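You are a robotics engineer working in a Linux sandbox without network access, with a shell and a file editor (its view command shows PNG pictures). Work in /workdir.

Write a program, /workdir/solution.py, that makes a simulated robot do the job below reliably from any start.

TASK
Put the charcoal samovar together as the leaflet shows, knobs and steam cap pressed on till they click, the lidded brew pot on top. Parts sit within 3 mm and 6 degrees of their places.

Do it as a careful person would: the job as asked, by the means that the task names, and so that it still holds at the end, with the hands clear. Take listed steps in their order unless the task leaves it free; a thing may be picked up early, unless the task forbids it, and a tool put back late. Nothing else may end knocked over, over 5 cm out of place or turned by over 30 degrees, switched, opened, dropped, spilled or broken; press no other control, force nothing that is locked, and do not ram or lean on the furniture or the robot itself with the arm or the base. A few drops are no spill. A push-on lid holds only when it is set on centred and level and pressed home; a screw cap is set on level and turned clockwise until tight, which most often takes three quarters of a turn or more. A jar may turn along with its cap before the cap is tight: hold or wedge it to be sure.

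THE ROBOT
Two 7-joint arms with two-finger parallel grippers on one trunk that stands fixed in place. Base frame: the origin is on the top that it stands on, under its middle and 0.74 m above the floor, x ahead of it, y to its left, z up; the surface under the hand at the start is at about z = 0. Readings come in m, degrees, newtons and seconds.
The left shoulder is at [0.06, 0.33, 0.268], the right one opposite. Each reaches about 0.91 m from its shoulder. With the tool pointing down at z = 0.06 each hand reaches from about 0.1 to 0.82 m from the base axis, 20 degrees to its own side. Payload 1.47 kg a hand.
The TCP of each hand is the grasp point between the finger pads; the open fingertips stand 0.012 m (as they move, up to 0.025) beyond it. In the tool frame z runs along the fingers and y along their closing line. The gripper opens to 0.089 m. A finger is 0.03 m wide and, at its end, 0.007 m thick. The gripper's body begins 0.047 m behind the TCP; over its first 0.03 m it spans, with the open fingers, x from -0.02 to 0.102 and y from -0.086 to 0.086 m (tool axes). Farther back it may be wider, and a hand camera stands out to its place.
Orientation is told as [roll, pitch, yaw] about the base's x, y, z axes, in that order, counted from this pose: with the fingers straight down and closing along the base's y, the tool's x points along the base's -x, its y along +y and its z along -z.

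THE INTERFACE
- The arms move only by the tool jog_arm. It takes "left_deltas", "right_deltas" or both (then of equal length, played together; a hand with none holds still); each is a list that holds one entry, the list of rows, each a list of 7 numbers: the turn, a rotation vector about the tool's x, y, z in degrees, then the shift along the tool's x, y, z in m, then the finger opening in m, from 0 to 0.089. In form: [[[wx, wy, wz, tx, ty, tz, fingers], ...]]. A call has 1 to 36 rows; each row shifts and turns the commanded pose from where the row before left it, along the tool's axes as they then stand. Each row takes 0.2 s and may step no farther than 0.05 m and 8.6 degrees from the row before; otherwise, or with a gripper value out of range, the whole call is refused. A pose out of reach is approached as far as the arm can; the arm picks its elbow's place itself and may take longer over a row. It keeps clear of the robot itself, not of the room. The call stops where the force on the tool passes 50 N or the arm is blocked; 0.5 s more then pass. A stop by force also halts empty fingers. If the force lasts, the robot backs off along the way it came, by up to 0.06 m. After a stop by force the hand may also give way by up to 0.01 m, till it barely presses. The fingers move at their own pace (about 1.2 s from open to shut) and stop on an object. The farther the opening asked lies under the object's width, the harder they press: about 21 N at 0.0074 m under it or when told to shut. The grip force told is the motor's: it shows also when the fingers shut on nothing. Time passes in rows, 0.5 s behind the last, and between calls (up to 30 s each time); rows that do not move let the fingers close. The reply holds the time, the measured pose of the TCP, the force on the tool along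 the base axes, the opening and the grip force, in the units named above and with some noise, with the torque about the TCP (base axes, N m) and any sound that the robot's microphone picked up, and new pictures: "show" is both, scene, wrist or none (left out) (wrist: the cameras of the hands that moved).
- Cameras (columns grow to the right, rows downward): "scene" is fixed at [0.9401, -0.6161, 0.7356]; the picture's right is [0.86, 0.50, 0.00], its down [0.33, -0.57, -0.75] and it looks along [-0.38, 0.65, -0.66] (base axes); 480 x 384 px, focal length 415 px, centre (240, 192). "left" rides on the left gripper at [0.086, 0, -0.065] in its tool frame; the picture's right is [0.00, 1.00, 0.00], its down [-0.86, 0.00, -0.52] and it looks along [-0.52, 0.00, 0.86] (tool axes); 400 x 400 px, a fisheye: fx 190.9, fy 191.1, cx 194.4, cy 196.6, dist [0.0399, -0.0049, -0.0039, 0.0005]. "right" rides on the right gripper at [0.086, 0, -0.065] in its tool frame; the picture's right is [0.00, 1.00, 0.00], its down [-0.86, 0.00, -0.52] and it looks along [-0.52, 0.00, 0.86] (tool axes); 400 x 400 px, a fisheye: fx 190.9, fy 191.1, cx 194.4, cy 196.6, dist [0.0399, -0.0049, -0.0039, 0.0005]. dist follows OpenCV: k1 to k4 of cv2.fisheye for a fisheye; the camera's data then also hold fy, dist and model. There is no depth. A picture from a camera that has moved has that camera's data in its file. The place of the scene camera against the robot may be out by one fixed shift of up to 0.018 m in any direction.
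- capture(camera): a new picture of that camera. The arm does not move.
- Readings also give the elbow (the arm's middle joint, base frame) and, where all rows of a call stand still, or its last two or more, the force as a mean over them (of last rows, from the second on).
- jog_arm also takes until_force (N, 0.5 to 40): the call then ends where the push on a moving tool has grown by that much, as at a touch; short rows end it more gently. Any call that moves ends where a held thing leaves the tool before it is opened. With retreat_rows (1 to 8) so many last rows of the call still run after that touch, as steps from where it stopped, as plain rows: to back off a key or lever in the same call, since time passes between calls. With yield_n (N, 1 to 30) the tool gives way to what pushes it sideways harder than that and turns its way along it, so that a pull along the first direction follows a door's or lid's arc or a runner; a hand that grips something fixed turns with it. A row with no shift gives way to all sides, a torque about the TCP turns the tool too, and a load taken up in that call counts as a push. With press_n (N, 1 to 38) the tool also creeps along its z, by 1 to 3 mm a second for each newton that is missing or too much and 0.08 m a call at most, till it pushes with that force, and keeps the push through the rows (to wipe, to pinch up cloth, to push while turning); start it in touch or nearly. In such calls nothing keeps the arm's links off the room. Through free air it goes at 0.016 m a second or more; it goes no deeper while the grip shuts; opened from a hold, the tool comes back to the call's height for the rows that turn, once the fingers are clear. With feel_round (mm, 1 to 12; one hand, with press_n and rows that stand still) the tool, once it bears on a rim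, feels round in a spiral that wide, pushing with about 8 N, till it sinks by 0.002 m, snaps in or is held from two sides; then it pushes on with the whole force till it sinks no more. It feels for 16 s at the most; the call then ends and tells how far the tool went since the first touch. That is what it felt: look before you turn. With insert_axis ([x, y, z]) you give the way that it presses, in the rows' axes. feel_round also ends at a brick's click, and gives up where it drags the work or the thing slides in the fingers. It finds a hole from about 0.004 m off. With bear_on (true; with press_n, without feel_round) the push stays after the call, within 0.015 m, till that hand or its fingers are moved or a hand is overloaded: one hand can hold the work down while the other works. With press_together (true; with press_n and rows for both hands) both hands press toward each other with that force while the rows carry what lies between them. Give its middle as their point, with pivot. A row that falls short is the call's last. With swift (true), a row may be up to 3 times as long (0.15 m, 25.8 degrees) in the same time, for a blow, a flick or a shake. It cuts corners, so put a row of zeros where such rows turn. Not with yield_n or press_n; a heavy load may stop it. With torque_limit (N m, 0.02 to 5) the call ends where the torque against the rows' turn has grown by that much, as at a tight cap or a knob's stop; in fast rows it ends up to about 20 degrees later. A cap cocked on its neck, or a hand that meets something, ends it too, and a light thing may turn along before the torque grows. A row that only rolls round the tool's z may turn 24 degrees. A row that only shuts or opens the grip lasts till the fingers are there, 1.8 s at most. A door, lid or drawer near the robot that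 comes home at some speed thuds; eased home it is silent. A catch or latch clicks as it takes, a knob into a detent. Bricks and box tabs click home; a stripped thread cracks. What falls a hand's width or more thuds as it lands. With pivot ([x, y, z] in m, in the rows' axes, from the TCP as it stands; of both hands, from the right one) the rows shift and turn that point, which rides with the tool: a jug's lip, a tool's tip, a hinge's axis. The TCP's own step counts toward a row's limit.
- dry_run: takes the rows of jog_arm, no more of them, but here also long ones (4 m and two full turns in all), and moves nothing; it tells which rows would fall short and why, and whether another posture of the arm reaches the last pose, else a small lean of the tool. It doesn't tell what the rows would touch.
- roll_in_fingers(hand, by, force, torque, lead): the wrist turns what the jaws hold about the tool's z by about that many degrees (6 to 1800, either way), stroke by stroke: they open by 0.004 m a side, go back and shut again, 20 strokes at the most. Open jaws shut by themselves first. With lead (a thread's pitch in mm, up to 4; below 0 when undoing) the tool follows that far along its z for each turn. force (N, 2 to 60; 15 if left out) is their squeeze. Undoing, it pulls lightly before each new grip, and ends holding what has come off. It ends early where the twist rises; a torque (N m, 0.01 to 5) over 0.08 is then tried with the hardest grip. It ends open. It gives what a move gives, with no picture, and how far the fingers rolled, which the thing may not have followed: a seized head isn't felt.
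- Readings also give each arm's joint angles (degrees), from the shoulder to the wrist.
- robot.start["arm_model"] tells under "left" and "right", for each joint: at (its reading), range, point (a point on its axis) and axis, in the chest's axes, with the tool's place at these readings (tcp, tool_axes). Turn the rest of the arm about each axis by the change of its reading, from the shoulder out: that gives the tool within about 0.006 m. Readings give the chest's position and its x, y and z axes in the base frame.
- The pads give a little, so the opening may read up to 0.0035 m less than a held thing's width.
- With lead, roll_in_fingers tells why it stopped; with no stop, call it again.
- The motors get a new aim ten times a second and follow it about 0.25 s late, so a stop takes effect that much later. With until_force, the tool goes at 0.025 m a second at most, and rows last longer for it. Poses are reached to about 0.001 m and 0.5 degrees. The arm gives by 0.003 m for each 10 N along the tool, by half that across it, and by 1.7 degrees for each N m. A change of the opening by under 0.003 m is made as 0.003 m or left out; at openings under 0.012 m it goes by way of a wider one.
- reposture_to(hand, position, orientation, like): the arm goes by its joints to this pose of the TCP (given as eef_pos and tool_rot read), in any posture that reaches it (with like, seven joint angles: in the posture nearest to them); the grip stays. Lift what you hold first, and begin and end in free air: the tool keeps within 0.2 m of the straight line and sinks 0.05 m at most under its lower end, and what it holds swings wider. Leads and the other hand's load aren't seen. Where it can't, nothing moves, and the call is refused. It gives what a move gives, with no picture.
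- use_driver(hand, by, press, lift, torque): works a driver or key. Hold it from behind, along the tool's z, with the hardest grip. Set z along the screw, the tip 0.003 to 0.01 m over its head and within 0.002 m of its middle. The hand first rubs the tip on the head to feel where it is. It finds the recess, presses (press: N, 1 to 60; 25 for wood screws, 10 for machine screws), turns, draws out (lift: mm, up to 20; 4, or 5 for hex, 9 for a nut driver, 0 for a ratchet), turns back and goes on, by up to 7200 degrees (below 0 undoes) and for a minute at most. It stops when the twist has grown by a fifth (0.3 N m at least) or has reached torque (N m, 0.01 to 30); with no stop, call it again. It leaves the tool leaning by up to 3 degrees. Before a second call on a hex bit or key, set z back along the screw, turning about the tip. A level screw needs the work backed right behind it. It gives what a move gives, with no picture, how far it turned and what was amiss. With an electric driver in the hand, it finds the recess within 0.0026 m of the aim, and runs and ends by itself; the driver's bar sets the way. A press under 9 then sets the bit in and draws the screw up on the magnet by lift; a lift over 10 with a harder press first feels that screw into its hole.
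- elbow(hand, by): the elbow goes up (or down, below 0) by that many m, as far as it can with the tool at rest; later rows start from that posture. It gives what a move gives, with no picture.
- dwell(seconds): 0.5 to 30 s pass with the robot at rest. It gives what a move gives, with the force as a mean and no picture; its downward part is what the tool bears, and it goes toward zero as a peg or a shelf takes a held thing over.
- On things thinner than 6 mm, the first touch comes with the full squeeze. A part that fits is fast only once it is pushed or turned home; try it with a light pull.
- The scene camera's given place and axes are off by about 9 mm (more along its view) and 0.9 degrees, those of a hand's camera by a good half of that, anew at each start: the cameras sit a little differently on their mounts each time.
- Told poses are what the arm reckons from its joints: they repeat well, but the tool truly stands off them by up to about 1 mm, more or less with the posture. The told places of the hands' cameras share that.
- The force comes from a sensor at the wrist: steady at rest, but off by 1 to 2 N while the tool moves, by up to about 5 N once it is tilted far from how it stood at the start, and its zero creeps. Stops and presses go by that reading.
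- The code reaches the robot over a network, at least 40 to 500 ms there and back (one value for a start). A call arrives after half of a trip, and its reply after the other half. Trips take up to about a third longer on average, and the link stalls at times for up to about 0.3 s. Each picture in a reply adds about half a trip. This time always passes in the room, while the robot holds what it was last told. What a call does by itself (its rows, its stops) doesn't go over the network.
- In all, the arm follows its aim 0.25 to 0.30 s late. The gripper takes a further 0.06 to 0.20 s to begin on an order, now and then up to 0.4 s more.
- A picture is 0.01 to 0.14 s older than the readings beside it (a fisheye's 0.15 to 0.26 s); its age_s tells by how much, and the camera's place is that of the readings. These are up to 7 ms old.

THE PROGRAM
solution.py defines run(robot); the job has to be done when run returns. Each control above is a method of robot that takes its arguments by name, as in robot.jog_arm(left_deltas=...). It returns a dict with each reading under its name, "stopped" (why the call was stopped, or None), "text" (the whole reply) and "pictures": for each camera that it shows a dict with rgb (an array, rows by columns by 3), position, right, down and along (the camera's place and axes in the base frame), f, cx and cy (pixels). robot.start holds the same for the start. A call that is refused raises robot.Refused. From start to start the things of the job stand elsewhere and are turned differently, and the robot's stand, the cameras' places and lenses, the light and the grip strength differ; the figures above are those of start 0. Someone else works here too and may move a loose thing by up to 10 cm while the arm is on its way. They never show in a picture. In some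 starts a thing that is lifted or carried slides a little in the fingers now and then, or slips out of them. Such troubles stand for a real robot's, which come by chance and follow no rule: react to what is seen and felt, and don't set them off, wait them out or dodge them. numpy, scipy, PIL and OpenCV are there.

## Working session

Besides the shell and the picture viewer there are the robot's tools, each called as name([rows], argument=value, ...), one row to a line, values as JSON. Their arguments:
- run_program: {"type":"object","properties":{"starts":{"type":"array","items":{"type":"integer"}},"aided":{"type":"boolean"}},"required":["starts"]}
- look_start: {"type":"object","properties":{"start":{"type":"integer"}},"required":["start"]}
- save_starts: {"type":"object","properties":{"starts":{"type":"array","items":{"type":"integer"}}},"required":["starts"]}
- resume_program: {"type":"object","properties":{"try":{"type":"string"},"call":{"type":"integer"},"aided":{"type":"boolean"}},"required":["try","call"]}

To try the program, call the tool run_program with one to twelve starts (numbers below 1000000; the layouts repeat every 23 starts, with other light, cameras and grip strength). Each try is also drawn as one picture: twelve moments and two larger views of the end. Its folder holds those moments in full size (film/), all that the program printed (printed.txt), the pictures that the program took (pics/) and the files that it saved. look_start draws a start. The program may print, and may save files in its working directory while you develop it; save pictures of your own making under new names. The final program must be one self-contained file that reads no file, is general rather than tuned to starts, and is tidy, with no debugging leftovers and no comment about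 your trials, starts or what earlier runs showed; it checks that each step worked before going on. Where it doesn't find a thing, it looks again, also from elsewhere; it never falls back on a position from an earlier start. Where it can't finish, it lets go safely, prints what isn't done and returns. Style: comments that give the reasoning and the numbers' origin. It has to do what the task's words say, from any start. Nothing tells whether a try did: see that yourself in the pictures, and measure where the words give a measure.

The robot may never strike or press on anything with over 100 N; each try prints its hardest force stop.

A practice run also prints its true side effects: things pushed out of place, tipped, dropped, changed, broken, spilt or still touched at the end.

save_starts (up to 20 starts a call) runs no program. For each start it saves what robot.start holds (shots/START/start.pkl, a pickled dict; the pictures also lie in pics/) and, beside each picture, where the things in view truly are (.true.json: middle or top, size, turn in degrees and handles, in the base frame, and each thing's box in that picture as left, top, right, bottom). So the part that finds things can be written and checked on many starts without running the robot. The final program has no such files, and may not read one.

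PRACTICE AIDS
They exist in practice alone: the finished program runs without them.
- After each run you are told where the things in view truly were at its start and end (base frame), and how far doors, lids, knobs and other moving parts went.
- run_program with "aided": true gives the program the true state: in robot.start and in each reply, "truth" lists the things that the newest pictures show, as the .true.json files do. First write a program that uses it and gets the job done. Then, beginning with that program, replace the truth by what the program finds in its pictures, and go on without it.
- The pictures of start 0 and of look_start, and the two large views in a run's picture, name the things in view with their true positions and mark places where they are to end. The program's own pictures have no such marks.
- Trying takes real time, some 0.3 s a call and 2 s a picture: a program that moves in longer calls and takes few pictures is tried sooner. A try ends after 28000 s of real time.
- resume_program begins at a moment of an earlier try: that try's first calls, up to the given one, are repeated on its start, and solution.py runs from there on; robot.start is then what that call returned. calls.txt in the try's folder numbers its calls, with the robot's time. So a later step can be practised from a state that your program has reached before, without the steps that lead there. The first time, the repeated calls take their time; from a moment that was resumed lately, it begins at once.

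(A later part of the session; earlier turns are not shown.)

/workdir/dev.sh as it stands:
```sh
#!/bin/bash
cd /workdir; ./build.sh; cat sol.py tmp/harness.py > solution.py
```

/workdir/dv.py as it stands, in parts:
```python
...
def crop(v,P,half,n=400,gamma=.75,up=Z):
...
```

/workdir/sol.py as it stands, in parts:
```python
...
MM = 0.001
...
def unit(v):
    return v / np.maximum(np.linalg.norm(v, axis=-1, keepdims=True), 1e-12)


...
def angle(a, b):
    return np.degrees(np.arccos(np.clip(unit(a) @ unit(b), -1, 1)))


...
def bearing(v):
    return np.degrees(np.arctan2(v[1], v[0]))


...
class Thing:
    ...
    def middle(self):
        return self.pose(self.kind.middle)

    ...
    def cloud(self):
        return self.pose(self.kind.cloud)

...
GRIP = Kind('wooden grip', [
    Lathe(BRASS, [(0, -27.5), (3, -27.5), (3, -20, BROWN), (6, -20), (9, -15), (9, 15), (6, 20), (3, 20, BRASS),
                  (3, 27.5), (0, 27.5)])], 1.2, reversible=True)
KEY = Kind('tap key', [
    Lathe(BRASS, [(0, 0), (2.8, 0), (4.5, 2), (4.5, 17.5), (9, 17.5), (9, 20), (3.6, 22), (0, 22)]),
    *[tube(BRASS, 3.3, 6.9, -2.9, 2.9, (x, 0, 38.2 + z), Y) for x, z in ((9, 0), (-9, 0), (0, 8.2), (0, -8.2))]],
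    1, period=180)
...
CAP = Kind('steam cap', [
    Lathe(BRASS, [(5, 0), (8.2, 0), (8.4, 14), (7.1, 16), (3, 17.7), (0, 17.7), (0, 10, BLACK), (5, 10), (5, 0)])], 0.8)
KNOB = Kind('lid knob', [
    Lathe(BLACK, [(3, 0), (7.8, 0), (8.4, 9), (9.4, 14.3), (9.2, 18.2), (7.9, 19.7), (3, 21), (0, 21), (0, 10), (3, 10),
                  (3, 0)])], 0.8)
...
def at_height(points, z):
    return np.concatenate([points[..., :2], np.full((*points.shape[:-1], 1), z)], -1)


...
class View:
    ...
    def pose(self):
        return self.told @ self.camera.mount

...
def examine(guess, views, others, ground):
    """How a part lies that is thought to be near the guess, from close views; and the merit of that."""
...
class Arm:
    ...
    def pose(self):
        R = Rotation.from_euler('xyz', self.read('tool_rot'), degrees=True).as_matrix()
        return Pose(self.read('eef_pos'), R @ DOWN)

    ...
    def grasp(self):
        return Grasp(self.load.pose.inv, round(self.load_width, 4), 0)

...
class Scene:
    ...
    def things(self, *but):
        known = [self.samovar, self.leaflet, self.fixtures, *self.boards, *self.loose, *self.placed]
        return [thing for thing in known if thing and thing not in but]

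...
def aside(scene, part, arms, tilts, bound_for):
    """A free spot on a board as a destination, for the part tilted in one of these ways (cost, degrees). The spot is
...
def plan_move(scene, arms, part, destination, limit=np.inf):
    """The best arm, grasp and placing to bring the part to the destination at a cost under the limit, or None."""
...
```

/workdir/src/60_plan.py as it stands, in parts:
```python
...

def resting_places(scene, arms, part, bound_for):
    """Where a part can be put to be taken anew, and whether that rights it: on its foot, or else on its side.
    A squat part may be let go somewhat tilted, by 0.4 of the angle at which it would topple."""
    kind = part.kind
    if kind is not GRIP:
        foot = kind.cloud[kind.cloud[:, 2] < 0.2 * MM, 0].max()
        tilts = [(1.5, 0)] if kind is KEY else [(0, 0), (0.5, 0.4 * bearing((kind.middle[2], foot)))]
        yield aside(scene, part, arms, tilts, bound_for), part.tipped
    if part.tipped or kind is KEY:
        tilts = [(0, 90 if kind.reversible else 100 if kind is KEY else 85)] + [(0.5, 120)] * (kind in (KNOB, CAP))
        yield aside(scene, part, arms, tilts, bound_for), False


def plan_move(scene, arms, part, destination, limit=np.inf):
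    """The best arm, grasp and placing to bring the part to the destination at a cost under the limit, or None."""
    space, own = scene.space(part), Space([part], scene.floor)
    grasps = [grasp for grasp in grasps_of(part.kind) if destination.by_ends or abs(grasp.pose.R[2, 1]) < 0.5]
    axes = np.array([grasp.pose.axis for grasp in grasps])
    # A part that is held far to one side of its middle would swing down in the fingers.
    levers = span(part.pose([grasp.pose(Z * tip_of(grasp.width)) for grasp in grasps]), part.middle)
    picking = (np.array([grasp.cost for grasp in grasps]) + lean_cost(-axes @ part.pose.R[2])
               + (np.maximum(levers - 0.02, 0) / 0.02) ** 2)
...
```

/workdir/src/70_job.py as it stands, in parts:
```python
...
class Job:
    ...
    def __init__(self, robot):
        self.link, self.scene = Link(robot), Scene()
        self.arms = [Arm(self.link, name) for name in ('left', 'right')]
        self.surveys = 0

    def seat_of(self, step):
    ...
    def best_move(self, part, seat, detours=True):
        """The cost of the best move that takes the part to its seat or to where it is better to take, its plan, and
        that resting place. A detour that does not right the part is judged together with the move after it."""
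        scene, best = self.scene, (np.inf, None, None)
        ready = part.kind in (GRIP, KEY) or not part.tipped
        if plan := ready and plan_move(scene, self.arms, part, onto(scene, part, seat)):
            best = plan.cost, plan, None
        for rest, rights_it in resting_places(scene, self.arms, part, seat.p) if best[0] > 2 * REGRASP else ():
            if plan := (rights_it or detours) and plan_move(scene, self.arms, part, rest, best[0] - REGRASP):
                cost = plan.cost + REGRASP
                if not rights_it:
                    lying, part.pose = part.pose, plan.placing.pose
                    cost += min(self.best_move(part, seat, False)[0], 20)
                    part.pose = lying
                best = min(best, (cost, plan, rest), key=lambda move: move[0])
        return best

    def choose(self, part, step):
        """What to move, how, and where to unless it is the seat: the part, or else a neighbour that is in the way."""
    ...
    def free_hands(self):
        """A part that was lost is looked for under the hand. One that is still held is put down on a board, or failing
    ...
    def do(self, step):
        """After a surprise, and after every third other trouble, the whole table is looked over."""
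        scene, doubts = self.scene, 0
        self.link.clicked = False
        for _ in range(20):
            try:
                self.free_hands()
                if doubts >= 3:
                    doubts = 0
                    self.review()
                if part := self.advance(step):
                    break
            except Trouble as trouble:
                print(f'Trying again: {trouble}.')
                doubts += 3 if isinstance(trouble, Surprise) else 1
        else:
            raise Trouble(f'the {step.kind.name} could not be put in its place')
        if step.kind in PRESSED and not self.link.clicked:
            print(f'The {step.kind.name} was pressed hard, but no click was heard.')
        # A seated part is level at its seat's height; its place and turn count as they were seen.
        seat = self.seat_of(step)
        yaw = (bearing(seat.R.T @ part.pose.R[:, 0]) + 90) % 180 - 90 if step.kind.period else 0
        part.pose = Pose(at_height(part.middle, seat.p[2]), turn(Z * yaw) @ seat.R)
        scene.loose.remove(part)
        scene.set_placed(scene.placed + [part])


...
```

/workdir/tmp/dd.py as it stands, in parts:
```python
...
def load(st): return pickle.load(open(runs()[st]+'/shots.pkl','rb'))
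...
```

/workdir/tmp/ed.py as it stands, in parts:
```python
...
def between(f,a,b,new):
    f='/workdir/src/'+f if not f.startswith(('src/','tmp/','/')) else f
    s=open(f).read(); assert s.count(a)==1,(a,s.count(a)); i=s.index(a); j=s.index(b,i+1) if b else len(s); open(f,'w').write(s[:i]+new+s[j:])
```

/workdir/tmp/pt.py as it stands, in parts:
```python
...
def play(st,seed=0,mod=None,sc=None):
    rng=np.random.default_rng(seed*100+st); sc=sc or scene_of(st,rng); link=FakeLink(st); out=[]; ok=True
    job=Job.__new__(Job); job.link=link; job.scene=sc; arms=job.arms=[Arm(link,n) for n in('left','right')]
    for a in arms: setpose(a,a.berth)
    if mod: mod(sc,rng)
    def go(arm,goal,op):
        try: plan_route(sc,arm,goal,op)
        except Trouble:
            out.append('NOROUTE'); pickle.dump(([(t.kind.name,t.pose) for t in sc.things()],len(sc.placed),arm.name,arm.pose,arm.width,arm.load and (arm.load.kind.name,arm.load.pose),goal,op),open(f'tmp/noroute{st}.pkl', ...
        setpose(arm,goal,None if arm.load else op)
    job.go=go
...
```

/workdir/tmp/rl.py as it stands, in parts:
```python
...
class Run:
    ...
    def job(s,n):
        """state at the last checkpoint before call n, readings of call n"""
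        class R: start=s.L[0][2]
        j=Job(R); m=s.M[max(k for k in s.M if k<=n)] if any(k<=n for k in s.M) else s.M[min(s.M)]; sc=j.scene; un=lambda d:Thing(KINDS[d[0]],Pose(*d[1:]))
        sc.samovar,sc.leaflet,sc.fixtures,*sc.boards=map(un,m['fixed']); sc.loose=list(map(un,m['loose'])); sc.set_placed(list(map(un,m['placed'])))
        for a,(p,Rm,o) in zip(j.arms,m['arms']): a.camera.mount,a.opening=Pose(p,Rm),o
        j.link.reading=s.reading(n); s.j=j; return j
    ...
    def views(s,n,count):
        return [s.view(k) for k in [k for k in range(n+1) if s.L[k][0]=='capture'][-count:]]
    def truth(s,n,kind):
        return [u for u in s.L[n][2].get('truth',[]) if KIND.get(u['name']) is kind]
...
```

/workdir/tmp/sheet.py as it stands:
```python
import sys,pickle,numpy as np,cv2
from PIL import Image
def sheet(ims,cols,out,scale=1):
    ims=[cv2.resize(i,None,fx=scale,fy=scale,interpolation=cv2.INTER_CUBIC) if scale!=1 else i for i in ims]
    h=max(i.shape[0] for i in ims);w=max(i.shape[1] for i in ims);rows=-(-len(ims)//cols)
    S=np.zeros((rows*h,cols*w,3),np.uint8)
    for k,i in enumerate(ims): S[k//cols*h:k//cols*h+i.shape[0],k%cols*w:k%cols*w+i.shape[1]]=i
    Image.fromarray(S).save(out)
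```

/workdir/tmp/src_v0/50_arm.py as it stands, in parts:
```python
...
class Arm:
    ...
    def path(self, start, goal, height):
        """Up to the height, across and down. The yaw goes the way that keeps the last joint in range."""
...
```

```bash
cd /workdir && cat src/30_things.py src/20_hand.py tmp/rl.py tmp/st.py
```

```text
# ---------------------------------------------------------------- the things of the job
# All sizes are in mm and were fitted to the edges in close pictures. A part's origin is the middle of its
# underside, with z up as it is to sit and x and y as the samovar's.

def sphere_points(n):
    z = 2 * (np.arange(n) + 0.5) / n - 1
    phi = np.arange(n) * np.pi * (3 - np.sqrt(5))
    return np.column_stack([np.sqrt(1 - z * z) * np.cos(phi), np.sqrt(1 - z * z) * np.sin(phi), z])


SIGHTS = sphere_points(200)


class Kind:
    """What all things of one kind share. period: the turn about z after which it looks the same, 0 if round.
    reversible: it looks the same end over end. cloud: surface points to keep the hand off."""

    def __init__(self, name, pieces, spacing, period=0, reversible=False):
        self.name, self.period, self.reversible = name, period, reversible
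        self.shape = Shape(pieces, spacing)
        self.cloud = np.vstack([self.shape.skin(2.5 * spacing * MM)[0], self.shape.rims[0][::2]])
        self.low, self.high = self.cloud.min(0), self.cloud.max(0)
        self.middle = Z * (self.low[2] + self.high[2]) / 2
        self.radius = np.linalg.norm(self.cloud - self.middle, axis=1).max()

    @cached_property
    def dots(self):
        """A few hundred surface points, their materials, and the area each shows to each of the SIGHTS."""
        points, normals, areas, materials = self.shape.skin(np.sqrt(self.shape.skin(self.radius)[2].sum() / 300))
        shown = []
        for sight in SIGHTS:
            eye = self.middle + sight
            reach = np.linalg.norm(points - eye, axis=1)
            first = self.shape.cast(eye, (points - eye) / reach[:, None])[0]
            shown.append(np.maximum(normals @ sight, 0) * areas * (first > reach - 0.0003))
        shown = np.array(shown, np.float32)
        used = shown.max(0) > 0
        return points[used], materials[used], shown[:, used]


class Thing:
    """A thing of some kind where it is believed to be."""

    def __init__(self, kind, pose):
        self.kind, self.pose = kind, pose

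    @property
    def middle(self):
        return self.pose(self.kind.middle)

    @property
    def cloud(self):
        return self.pose(self.kind.cloud)

    @property
    def tipped(self):
        return (abs(self.pose.axis[2]) if self.kind.reversible else self.pose.axis[2]) < 0.7

    @property
    def aloft(self):
        return self.cloud[:, 2].min() > 0.05

    def cast(self, eye, rays):
        """Distance to the first hit of each ray (inf for a miss), and the material there."""
        distance, material = np.full(len(rays), np.inf), np.full(len(rays), -1)
        off = self.middle - eye
        near = np.flatnonzero(off @ off - np.maximum(rays @ off, 0) ** 2 < (self.kind.radius + MM) ** 2)
        for batch in np.array_split(near, len(near) // 4000 + 1) if len(near) else ():
            distance[batch], material[batch] = self.kind.shape.cast(self.pose.inv(eye), rays[batch] @ self.pose.R)
        return distance, material


def samovar_body():
    return [Lathe(BRASS, [(0, 18), (32, 18), (22, 32), (22, 52), (39.3, 62.6), (57.9, 87.3), (58.5, 109.5),
                          (57.2, 127.3), (50.5, 143), (52, 147), (52, 150), (46.6, 150, TIN), (52, 120), (49, 90),
                          (42, 66.4), (19.5, 66.4), (19.5, 81), (18.9, 81), (16.4, 73), (16.4, 66.4), (0, 66.4)])]


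def samovar_fittings():
    """The square plate on its four feet, the tap at -y and the two forks with their notched seats."""
    pieces = [block(BRASS, (-47.4, -47.4, 13), (47.4, 47.4, 18.5)),
              Lathe(BRASS, [(0, 67), (9.75, 67), (9.75, 90), (6.5, 90), (5.7, 87.5, BLACK), (5.7, 70), (0, 70)],
                    (0, -88, 0)),
              rod(BRASS, 3.2, (0, -40, 73.5), (0, -81, 73.5)), rod(BRASS, 3.7, (0, -95, 80.4), (0, -109.7, 70.6)),
              rod(BRASS, 3.7, (0, -109.7, 70.6), (0, -110.6, 57))]
    pieces += [Lathe(BRASS, [(0, 0), (5.5, 0), (8, 4), (8, 9.5), (6.5, 13), (0, 13)], (x, y, 0))
               for x, y in product((-40, 40), repeat=2)]
    for R in (np.eye(3), turn(Z * 180)):
        for y in (-23.5, 23.5):
            pieces.append(rod(BRASS, 2.6, R @ (50, y, 120), R @ (95.2, y, 120)))
            pieces += [Prism(BRASS, [(88 + s * 3.5, 120), (88 + s * 7.9, 120), (88 + s * 7.9, 135), (88 + s * 3.5, 130)],
                             y - 2, y + 2, R) for s in (-1, 1)]
    return pieces


def tube(material, inner, outer, low, high, at=(0, 0, 0), axis=Z):
    return Lathe(material, [(inner, low), (outer, low), (outer, high), (inner, high), (inner, low)], at, axis)


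BODY = Kind('samovar body', samovar_body(), 2)
FITTINGS = Kind('foot, tap and forks', samovar_fittings(), 2)
SAMOVAR = Kind('samovar', samovar_body() + samovar_fittings(), 2, period=360)
GRIP = Kind('wooden grip', [
    Lathe(BRASS, [(0, -27.5), (3, -27.5), (3, -20, BROWN), (6, -20), (9, -15), (9, 15), (6, 20), (3, 20, BRASS),
                  (3, 27.5), (0, 27.5)])], 1.2, reversible=True)
KEY = Kind('tap key', [
    Lathe(BRASS, [(0, 0), (2.8, 0), (4.5, 2), (4.5, 17.5), (9, 17.5), (9, 20), (3.6, 22), (0, 22)]),
    *[tube(BRASS, 3.3, 6.9, -2.9, 2.9, (x, 0, 38.2 + z), Y) for x, z in ((9, 0), (-9, 0), (0, 8.2), (0, -8.2))]],
    1, period=180)
FLUE = Kind('flue', [
    Lathe(COPPER, [(12.8, 0), (14.8, 0), (16, 2), (16, 118), (14.8, 120), (12.8, 120, BLACK), (12.8, 0)])],
    2, reversible=True)
PINS = Kind('pins and vent', [rod(BRASS, 1.5, (40, 0, 14.5), (40, 0, 21)), rod(BRASS, 1.5, (-40, 0, 14.5), (-40, 0, 21)),
                              rod(BRASS, 3.4, (0, 40, 14.5), (0, 40, 21.2))], 0.8)
LID = Kind('ring lid', [
    Lathe(BRASS, [(19, 0), (43, 0), (46, 7), (53, 7), (54, 8.5), (54, 10), (42.4, 14), (21.6, 17.6), (21.6, 32),
                  (16.5, 32), (16.5, 3.4), (19, 0)]), *PINS.shape.pieces], 1.5, period=360)
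CAP = Kind('steam cap', [
    Lathe(BRASS, [(5, 0), (8.2, 0), (8.4, 14), (7.1, 16), (3, 17.7), (0, 17.7), (0, 10, BLACK), (5, 10), (5, 0)])], 0.8)
KNOB = Kind('lid knob', [
    Lathe(BLACK, [(3, 0), (7.8, 0), (8.4, 9), (9.4, 14.3), (9.2, 18.2), (7.9, 19.7), (3, 21), (0, 21), (0, 10), (3, 10),
                  (3, 0)])], 0.8)
CROWN = Kind('crown', [
    Lathe(BRASS, [(18.5, 0), (21.9, 0), (21.9, 5.6), (29, 23.3), (29, 34), (24.4, 34), (22.6, 30), (22.6, 24),
                  (16.5, 24), (16.5, 3), (18.5, 0)])], 1.5)
POT = Kind('brew pot', [
    Lathe(WHITE, [(0, 0), (21.2, 0), (22.5, 11.3), (26.6, 19.9), (28.9, 25.2, BLUE), (28.9, 33, WHITE), (28.6, 39.8),
                  (21.1, 52), (15.6, 52, BLACK), (15.6, 46), (24, 30), (15, 8), (0, 8)]),
    rod(WHITE, 5, (-24, 0, 20.4), (-39.6, 0, 31)), rod(WHITE, 3.3, (-39.6, 0, 31), (-47.9, 0, 50.2)),
    *[rod(WHITE, 2.9, (a[0], 0, a[1]), (b[0], 0, b[1]))
      for a, b in pairwise([(23, 44.6), (42.8, 45.2), (46.6, 32.8), (42.7, 25.9), (26, 21)])]], 1.5, period=360)
POT_LID = Kind('pot lid', [
    Lathe(WHITE, [(0, 0), (13, 0), (15, 2), (15, 7), (20, 7), (20, 9), (12, 12), (5.5, 13.5, BLUE), (6.8, 16),
                  (6.8, 24.5), (4, 26), (0, 26)])], 1.2)

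BOARD_HALF, BOARD_TOP = (120, 145), 10
BOARD = Kind('board', [block(WOOD, (-BOARD_HALF[0], -BOARD_HALF[1], 0), (*BOARD_HALF, BOARD_TOP))], 3, period=180)
BOARD.cloud = BOARD.shape.rims[0]  # its top counts as ground
FIXTURES = Kind('holders and rails', [
    tube(WOOD, 16.3, 21.3, 10, 22, (-70, 90, 0)), tube(WOOD, 4.8, 10, 10, 29, (70, 90, 0)),
    *[block(WOOD, (x - 2.6, -110, 10), (x + 2.6, -80.5, 15)) for x in (-62.5, -37.5, 37.5, 62.5)]], 2)
LEAFLET = Kind('leaflet', [
    block(WHITE, (-210, -96.5, 0), (210, 96.5, 1)),
    Prism(WHITE, [(-96.5, 0), (-93, 0), (34, 263), (31, 265)], -210, 210, turn(Z * 90))], 5, period=360)
LEAFLET.cloud = LEAFLET.cloud[LEAFLET.cloud[:, 2] > 0.025]  # parts may lie against its foot, where a touch is harmless
# ---------------------------------------------------------------- the hand

WIDE = 0.089
LENS = Pose([0.086, 0, -0.065], turn(Y * -31.2) @ turn(Z * 90))  # the hand camera in the tool frame, as told


def tip_of(width):
    """How far the fingertips stand beyond the TCP; measured by touching the table at these openings."""
    return np.interp(width / MM, [0, 20, 30, 50, 70, 89], [24.2, 25, 24.8, 22.9, 18.8, 12.3]) * MM


def bar(start, end, half_thickness, half_depth, across):
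    """A box (centre, axes, half sizes) that runs from start to end and is half_depth deep along across."""
    start, end = np.array(start, float), np.array(end, float)
    along = unit(end - start)
    return ((start + end) / 2, np.column_stack([along, across, np.cross(along, across)]),
            (np.linalg.norm(end - start) / 2, half_depth, half_thickness))


class Hand:
    """The gripper, its camera and the wrist as boxes in the tool frame.
    The sizes (mm) were read off pictures that one hand took of the other. A load adds the box round it."""

    def __init__(self, width, load=None):
        gap, tip, swung = width / MM / 2, tip_of(width) / MM, (width / MM - 20) / 69
        knuckle = (55 + 24 * swung, -43 - 25 * swung)
        boxes = [bar((0, s * (gap + 3.7), tip), (0, s * (gap + 3.7), tip - 42), 3.7, 15.3, X) for s in (-1, 1)]
        for s in (-1, 1):
            root = (0, s * (gap + 10), tip - 44)
            boxes += [bar((0, s * (gap + 10), tip - 8), (0, s * (gap + 10), tip - 48), 5, 9, X),
                      bar(root, (0, s * (knuckle[0] + 4), knuckle[1] - 2), 9, 8, X),
                      bar((0, s * knuckle[0], knuckle[1] + 6), (0, s * 45, -88), 9, 7, X),
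                      bar(root, (0, s * 19, -70), 8, 14, X)]
        boxes += [bar((2, 0, -46), (2, 0, -90), 52, 27, X), bar((0, 0, -90), (0, 0, -155), 49, 36, X),
                  bar((-45, 0, -79), (-45, 0, -121), 17, 14, X), bar((85, 0, -67), (101, 0, -95), 16, 16, Y),
                  bar((34, 0, -123), (88, 0, -87), 7, 8, Y), bar((0, 8, -155), (0, 8, -180), 47, 39, X),
                  bar((0, 0, -180), (0, 0, -290), 42, 42, X)]
        if load:
            low, high = load.kind.low, load.kind.high
            boxes.append((load.pose((low + high) / 2) / MM, load.pose.R, (high - low) / 2 / MM))
        self.centres, self.axes, self.halves = (np.array(column, float) for column in zip(*boxes))
        self.centres *= MM
        self.halves *= MM
        self.stacked = self.axes.transpose(1, 0, 2).reshape(3, -1)
        self.offsets = np.einsum('bi,bij->bj', self.centres, self.axes)
        arms = np.array(list(product((-1, 1), repeat=3))) * self.halves[:, None]
        self.corners = (self.centres[:, None] + np.einsum('bij,bkj->bki', self.axes, arms)).reshape(-1, 3)
        self.low, self.high = self.corners.min(0), self.corners.max(0)

    def distance(self, points):
        """From each point to the nearest box."""
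        local = self.stacked.T @ points.T - self.offsets.reshape(-1, 1)
        outside = np.maximum(np.abs(local) - self.halves.reshape(-1, 1), 0) ** 2
        return np.sqrt((outside[::3] + outside[1::3] + outside[2::3]).min(0))

    def cast(self, eye, rays, grow=0.0007):
        """Distance along each ray to the hand; the camera's own housing is left out for an eye at the lens."""
        start = (eye @ self.stacked).reshape(-1, 3) - self.offsets
        slow = 1 / ((rays @ self.stacked).reshape(-1, *self.halves.shape) + 1e-15)
        middle, half = -start * slow, (self.halves + grow) * np.abs(slow)
        enter, leave = (middle - half).max(2), (middle + half).min(2)
        return np.where((enter < leave) & (enter > 0.025), enter, np.inf).min(1)


hand_at = cache(Hand)
"""a logged run: views, scene at a checkpoint"""
from dd import *
import sol
KINDS={k.name:k for k in (*KIND.values(),FIXTURES)}
class Run:
    def __init__(s,run):
        s.dir=glob.glob(f'/workdir/runs/{run}*')[0]; s.L=pickle.load(open(s.dir+'/log.pkl','rb')); s.M=pickle.load(open(s.dir+'/marks.pkl','rb'))
    def reading(s,n):
        while isinstance(s.L[n][2],str) or s.L[n][0]=='capture': n-=1
        return s.L[n][2]
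    def job(s,n):
        """state at the last checkpoint before call n, readings of call n"""
        class R: start=s.L[0][2]
        j=Job(R); m=s.M[max(k for k in s.M if k<=n)] if any(k<=n for k in s.M) else s.M[min(s.M)]; sc=j.scene; un=lambda d:Thing(KINDS[d[0]],Pose(*d[1:]))
        sc.samovar,sc.leaflet,sc.fixtures,*sc.boards=map(un,m['fixed']); sc.loose=list(map(un,m['loose'])); sc.set_placed(list(map(un,m['placed'])))
        for a,(p,Rm,o) in zip(j.arms,m['arms']): a.camera.mount,a.opening=Pose(p,Rm),o
        j.link.reading=s.reading(n); s.j=j; return j
    def view(s,n):
        h=s.L[n][1]['camera']; p=dict(s.L[n][2]['pictures'][h]); p['rgb']=cv2.imdecode(p['rgb'],1); l=s.reading(n)
        return View(p,next(a for a in s.j.arms if a.name==h).camera,tool_of(l,h),l[h+'_grip_width'])
    def views(s,n,count):
        return [s.view(k) for k in [k for k in range(n+1) if s.L[k][0]=='capture'][-count:]]
    def truth(s,n,kind):
        return [u for u in s.L[n][2].get('truth',[]) if KIND.get(u['name']) is kind]
def whole(v,things,n=600):
    im=cv2.resize(v.rgb,(n,n),interpolation=cv2.INTER_CUBIC)
    for t in things: dots(im,(outline(t,v,[o for o in things if o is not t])[1]+.5)*n/400-.5)
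    return im
"""stress test of the planner: one part fallen somewhere"""
from pt import *
from scipy.spatial import ConvexHull
COM={KEY:.0276,LID:.012,CROWN:.019,POT:.026,POT_LID:.009,KNOB:.011,CAP:.009}
def rest(kind,rng):
    P=kind.cloud[ConvexHull(kind.cloud).vertices]-Z*COM.get(kind,kind.middle[2]); u=unit(rng.normal(size=3))
    for s in [.25]*15+[.08]*30+[.02]*30+[.004]*30:
        U=unit(u+s*rng.normal(size=(30,3))); U[0]=u; u=U[(-U@P.T).max(1).argmin()]
    return turn(Z*rng.uniform(0,360))@swing(u,Z)
def case(st,k,seed):
    rng=np.random.default_rng(seed); sc=scene_of(st,rng); link=FakeLink(st)
    job=Job.__new__(Job); job.link=link; job.scene=sc; job.arms=[Arm(link,n) for n in('left','right')]
    for a in job.arms: setpose(a,a.berth)
    for step in STEPS[:k+1]:
        part=next((p for p in sc.loose if p.kind is step.kind),None)
        if part: sc.loose.remove(part); home=part.middle
        else: part=Thing(step.kind,Pose()); home=sc.samovar.pose.p
        if step is not STEPS[k]: part.pose=job.seat_of(step); sc.set_placed(sc.placed+[part])
    kind=part.kind; tree=KDTree(np.vstack([t.cloud for t in sc.things()]))
    while True:
        R=rest(kind,rng); c=home+(sc.samovar.pose.p-home)*rng.uniform(0,1)+rng.normal(size=3)*.05
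        part.pose=Pose(at_height(c,.1)-R@kind.middle,R); drop(part,sc)
        g=sc.ground(part.cloud)
        if .33<part.middle[0]<.725 and abs(part.middle[1])<.5 and g.min()==g.max() and tree.query(part.cloud)[0].min()>.001: break
    sc.loose.append(part); return job,part,step
def solve(job,mine,step):
    sc=job.scene; out=[]; job.locate=lambda kind,near:min((p for p in sc.loose if p.kind is kind),key=lambda p:np.linalg.norm(p.middle-near))
    for k in range(6):
        try: part,plan,dest=job.choose(mine,step)
        except Trouble: return False,out+['STUCK']
        pick=part.pose@plan.grasp.pose; put=plan.placing.pose@plan.grasp.pose
        out.append(f"{'N>' if part is not mine else 'R>' if dest else ''}{plan.arm.name[0]}{plan.cost:.1f}/w{plan.grasp.width*1e3:.0f}/{lean(pick.R):.0f}/{lean(put.R):.0f}/t{angle(plan.placing.pose.axis,Z):.0f}")
        if not dest: return True,out
        part.pose=plan.placing.pose; tl=angle(part.pose.axis,Z)
        if tl<30 or(tl>150 and part.kind.reversible): part.pose=turned_about_middle(part,swing(part.pose.axis,Z*np.sign(part.pose.axis[2]))).pose
        elif tl>105: part.pose=turned_about_middle(part,swing(part.pose.axis,unit(at_height(part.pose.axis,0.1)))).pose
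        drop(part,sc)
    return False,out+['LOOP']
if __name__=='__main__':
    for k in map(int,sys.argv[1].split(',')):
        for seed in range(int(sys.argv[2]),int(sys.argv[3])):
            st=(seed*7+k)%23; job,part,step=case(st,k,seed); t0=time.time(); sc=job.scene
            d=f"{k} {seed} L{st} {part.kind.name} at {(part.middle*1e3).round()} sam {span(part.middle,sc.samovar.pose.p)*1e3:.0f} tilt {angle(part.pose.axis,Z):.0f}"
            ok,out=solve(job,part,step); print('OK  ' if ok else 'FAIL',d,' '.join(out),'%.0fs'%(time.time()-t0),flush=True)
```

```bash
cd /workdir && cat > tmp/w1.py <<'EOF'
from rl import *
r=Run('021_start26'); j=r.job(347); sc=j.scene
V=r.views(360,3)
cap=[p for p in sc.loose if p.kind is CAP][0]
f,val=examine(cap,V,sc.things(cap),sc.ground); cap.pose=f.pose
print(f.middle, angle(f.pose.axis,Z), r.truth(360,CAP))
import time
for tilts in ([(0,0)],[(0,17)],[(0,25)],[(0,32)],[(0,60)]):
    d=aside(sc,cap,j.arms,tilts,sc.samovar.pose.p); t=time.time()
    p=plan_move(sc,j.arms,cap,d)
    print(tilts, p and (round(p.cost,2), p.grasp.width, round(p.grasp.cost,2), angle((cap.pose@p.grasp.pose).axis,-Z), angle((p.placing.pose@p.grasp.pose).axis,-Z)), time.time()-t)
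ims=[crop(v,[f],f.middle,0.02) if False else None for v in V]
pickle.dump(f.pose,open('tmp/cap26.pkl','wb'))
EOF
./py tmp/w1.py; grep -n "def crop\|def draw\|def sheet" -A8 tmp/dd.py dv.py | head -70
```

```text
[ 0.56 -0.37  0.02] 98.66126631226143 [{'name': 'steam cap', 'centre': [0.563, -0.373, 0.018], 'size': [0.017, 0.017, 0.018], 'yaw': 167.0, 'tilt': 96, 'foot_top_z': [0.006, 0.031]}]
[(0, 0)] None 2.2182719707489014
[(0, 17)] (np.float64(2.96), 0.016800000000000002, 0.5, np.float64(48.66126631226141), np.float64(32.99999999999999)) 1.8693838119506836
[(0, 25)] (np.float64(1.84), 0.016800000000000002, 0.5, np.float64(48.66126631226141), np.float64(25.000000000000004)) 1.677076816558838
[(0, 32)] (np.float64(1.34), 0.016800000000000002, 0.5, np.float64(48.66126631226141), np.float64(17.999999999999986)) 2.000251293182373
[(0, 60)] (np.float64(0.55), 0.016800000000000002, 0.1, np.float64(8.66126631226144), np.float64(30.000000000000004)) 0.27306342124938965
tmp/dd.py:30:def draw(v,things,centre,half,n=300):
tmp/dd.py-31-    im,to=crop(v,centre,half,n)
tmp/dd.py-32-    for t in things: dots(im,to(outline(t,v,[o for o in things if o is not t])[0]))
tmp/dd.py-33-    return im
--
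dv.py:11:def crop(v,P,half,n=400,gamma=.75,up=Z):
dv.py-12-    z=np.asarray(P)-v.pose.p; D=np.linalg.norm(z); z=z/D
dv.py-13-    x=unit(np.cross(z,up)); y=np.cross(z,x)
dv.py-14-    g=(np.arange(n)-(n-1)/2)*2*half/n
dv.py-15-    Q=np.asarray(P)+g[None,:,None]*x+g[:,None,None]*y
dv.py-16-    uv=v.project(Q).astype(np.float32)
dv.py-17-    im=cv2.remap(v.rgb,uv,None,cv2.INTER_CUBIC); im=(255*(im/255.)**gamma).astype(np.uint8)
dv.py-18-    def to(Xp):
dv.py-19-        q=np.asarray(Xp)-v.pose.p; return np.stack([q@x,q@y],-1)/(q@z)[...,None]*D*n/(2*half)+(n-1)/2
```

```bash
cd /workdir && cat > tmp/w2.py <<'EOF'
import json,glob,collections
S=collections.defaultdict(set)
for f in glob.glob('shots/*/pics/*.true.json'):
    for t in json.load(open(f))['things']:
        if t.get('tilt'): S[t['name']].add((t['tilt'],t['centre'][2],int(f.split('/')[1])))
for n,v in S.items(): print(n,sorted(v))
EOF
./py tmp/w2.py; grep -h -B3 -A4 "slipped" runs/01[6-9]*/printed.txt | cut -c1-170
```

```text
steam cap [(96, 0.008, 21), (180, 0.009, 3)]
ring lid [(10, 0.024, 15), (11, 0.024, 7), (11, 0.024, 10), (11, 0.024, 22), (12, 0.025, 20), (13, 0.025, 8)]
wooden grip [(9, 0.019, 4), (9, 0.019, 8), (9, 0.019, 9), (9, 0.019, 11), (9, 0.019, 16), (9, 0.019, 18), (9, 0.019, 19), (9, 0.019, 20), (78, 0.014, 8), (81, 0.009, 7), (117, 0.009, 15), (154, 0.009, 7), (171, 0.009, 22)]
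brew pot lid [(29, 0.018, 15), (33, 0.018, 2), (34, 0.018, 14), (37, 0.018, 8)]
black lid knob [(81, 0.009, 0), (82, 0.009, 12), (82, 0.009, 19), (82, 0.009, 20), (84, 0.009, 16), (84, 0.009, 18), (84, 0.01, 1), (84, 0.01, 17), (97, 0.01, 9), (160, 0.011, 5), (180, 0.011, 16)]
copper flue [(78, 0.028, 19), (90, 0.015, 1), (90, 0.015, 16), (90, 0.016, 17), (90, 0.016, 21)]
samovar crown [(17, 0.023, 21), (19, 0.023, 10), (20, 0.023, 6), (21, 0.023, 4), (22, 0.024, 15), (23, 0.024, 2), (24, 0.024, 13), (26, 0.024, 12)]
tap key [(67, 0.022, 2), (106, 0.007, 7)]
[ 295   552s] plan ring lid seat right cost 0.1 lean 0 0 w 43.2 open 63 55 gcost 0.00
[ 304   576s]   taken w 42.8 grip 27.9 hover d[ 1.4 -0.4  0. ] yaw0.6
[ 305   578s] HEARD thud
Trying again: the ring lid slipped out of the fingers.
[ 305   578s] -- step 4 ring lid
[ 319   611s] examine ring lid [457.7 114.9  26. ] merit 0.74 d[-0.3  0.9  0. ] yaw-0.4
[ 319   611s] plan ring lid seat right cost 0.1 lean 0 0 w 43.2 open 63 55 gcost 0.00
[ 331   638s]   taken w 42.8 grip 27.5 hover d[ 1.1 -0.3  0. ] yaw-0.2
--
[ 444   876s] examine lid knob [ 398.4 -327.     9.1] merit 0.71 d[ 1.4 -0.   0.1] tilt 86.6/84
[ 444   876s] plan lid knob ASIDE tilt 85 right cost 0.4 lean 3 5 w 19.6 open 40 32 gcost 0.00
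[ 452   895s]   taken w 19.1 grip 27.9 hover d[ 1.3 -0.5  0.1] tilt 86.6/84
Trying again: the lid knob slipped out of the fingers.
[ 455   903s] -- step 6 lid knob
[ 468   938s] examine lid knob [ 555.4 -329.6   19.4] merit 0.00 d[-43.6  10.4  -1.6] tilt 90.1/160
[ 468   938s] SOUGHT lid knob [ 599.9 -340.5   20.9]
[ 480   966s] examine lid knob [ 599.8 -340.3   20.8] merit 0.83 d[ 0.8 -0.3 -0.2] tilt 161.8/160
```

```bash
cd /workdir && cat > tmp/e1.py <<'EOF'
import sys
sys.path.insert(0,'tmp'); from ed import *
between('src/60_plan.py', "def resting_places(", "def plan_move(", '''def resting_places(scene, arms, part, bound_for):
    """Where a part can be put to be taken anew, and whether that rights it: on its foot, or else on its side,
    tilted as it is seen to lie. A squat part may be let go over its foot at up to 0.6 of the tilt that topples it."""
    kind = part.kind
    if kind is not GRIP:
        topple = bearing((kind.middle[2], kind.cloud[kind.cloud[:, 2] < 0.2 * MM, 0].max()))
        tilts = [(1.5, 0)] if kind is KEY else [(0, 0), (0.5, 0.4 * topple), (1.5, 0.6 * topple)]
        yield aside(scene, part, arms, tilts, bound_for), part.tipped
    if part.tipped or kind is KEY:
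        tilts = [(0, {KEY: 100, CAP: 97}.get(kind, 90 if kind.reversible else 85))] + [(0.5, 120)] * (kind in (KNOB, CAP))
        yield aside(scene, part, arms, tilts, bound_for), False


''')
sub('src/70_job.py', '''        that resting place. A detour that does not right the part is judged together with the move after it."""''',
 '''        that resting place. A detour that does not right the part is judged together with the move after it, and grows
        dearer with each try, lest the part be carried round for ever."""''')
sub('src/70_job.py', "cost += min(self.best_move(part, seat, False)[0], 20)", "cost += min(self.best_move(part, seat, False)[0], 20) + 0.5 * self.tries")
sub('src/70_job.py', "        self.surveys = 0\n", "        self.surveys = self.tries = 0\n")
sub('src/70_job.py', "        for _ in range(20):\n            try:\n                self.free_hands()", "        for self.tries in range(20):\n            try:\n                self.free_hands()")
sub('tmp/pt.py', "job.link=link; job.scene=sc; arms", "job.link=link; job.scene=sc; job.tries=0; arms")
sub('tmp/pt.py', "        for k in range(6):\n            mine=part", "        for k in range(6):\n            job.tries=k; mine=part")
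sub('tmp/pt.py', "unit(at_height(part.pose.axis,0.1))", "unit(at_height(part.pose.axis,-0.12 if part.kind is CAP else 0.1))")
sub('tmp/st.py', "        try: part,plan,dest=job.choose(mine,step)", "        job.tries=k\n        try: part,plan,dest=job.choose(mine,step)")
sub('tmp/st.py', "unit(at_height(part.pose.axis,0.1))", "unit(at_height(part.pose.axis,-0.12 if part.kind is CAP else 0.1))")
EOF
./py tmp/e1.py; ./dev.sh; (./py tmp/pt.py 3 21 0 > tmp/pt_a.txt 2>&1 &) ; ./py tmp/pt.py 16 5 1; sleep 10; cat tmp/pt_a.txt
```

```text
16 OK [ 0.57 -0.08] grip:r0.7/0/15 grip:r0.6/0/15  key:r0.5/0/0 R>flue:r2.0/33/60/t180 flue:r0.2/0/0  lid:r0.1/0/0  cap:r0.4/10/10 P10 R>knob:r1.7/30/30/t120 R>knob:r2.1/12/7/t85E R>knob:r2.2/45/25/t15 R>knob:r2.3/43/25/t15 knob:r0.1/0/0 P10 [24s] knob:r0.1/0/0 P10 rown:l0.0/0/0  pot:l0.0/0/0  lid:l0.3/10/10
5 OK [0.57 0.09] grip:r0.8/10/10 R>grip:r1.9/0/0/t90E grip:r0.3/0/15  key:r0.5/0/0 flue:r0.4/0/0  lid:l0.1/0/0  cap:r0.8/10/10 P10 R>knob:l3.4/20/23/t120 R>knob:r4.8/43/25/t15 knob:r0.3/0/0 P10 [15s] knob:r0.2/0/0 P10 rown:l0.0/0/0  pot:l0.0/0/0  lid:l0.0/0/0
1 OK [ 0.6  -0.06] grip:r0.4/0/15 grip:r0.8/10/10  key:r0.5/0/0 R>flue:r1.7/30/60/t0 flue:r0.2/0/0  lid:l0.2/0/0  cap:r0.4/0/0 P10 knob:r0.3/0/0 P10 R>knob:r3.0/44/25/t15 knob:r0.1/0/0 P10 rown:l0.1/0/0  pot:l0.1/0/0  lid:l0.3/10/10
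3 OK [ 0.61 -0.05] grip:r0.7/0/15 R>grip:r0.9/20/20/t90 grip:r0.6/10/18  key:r0.6/10/10 flue:r0.2/0/0  lid:r0.1/0/0 R> cap:r1.5/40/20/t120 R> cap:r4.3/38/34/t26  cap:r0.4/0/0 P10 [17s] knob:r0.1/0/0 P10 knob:r0.9/10/10 P10 rown:l0.1/0/0  pot:l0.1/10/10  lid:l0.3/10/10
21 OK [ 0.49 -0.06] grip:r1.3/10/18 grip:r1.9/0/0  key:r0.5/0/0 R>flue:r2.2/40/50/t180 flue:r0.2/0/0  lid:r0.1/0/0 R> cap:r0.3/6/7/t97 R> cap:r3.3/47/24/t26  cap:r0.4/0/0 P10 [20s] knob:r0.2/0/0 P10 knob:r0.1/0/0 P10 rown:l0.2/10/10  pot:l0.0/0/0  lid:l0.0/0/0
0 OK [0.48 0.  ] grip:r3.2/10/10 grip:r3.8/30/30  key:r0.5/0/0 flue:r0.2/0/0  lid:l0.1/0/0  cap:r0.4/0/0 P10 knob:r0.2/0/0 P10 R>knob:r3.3/41/25/t15 knob:r0.2/0/0 P10 rown:l0.0/0/0  pot:l0.0/0/0  lid:l0.0/0/0
```

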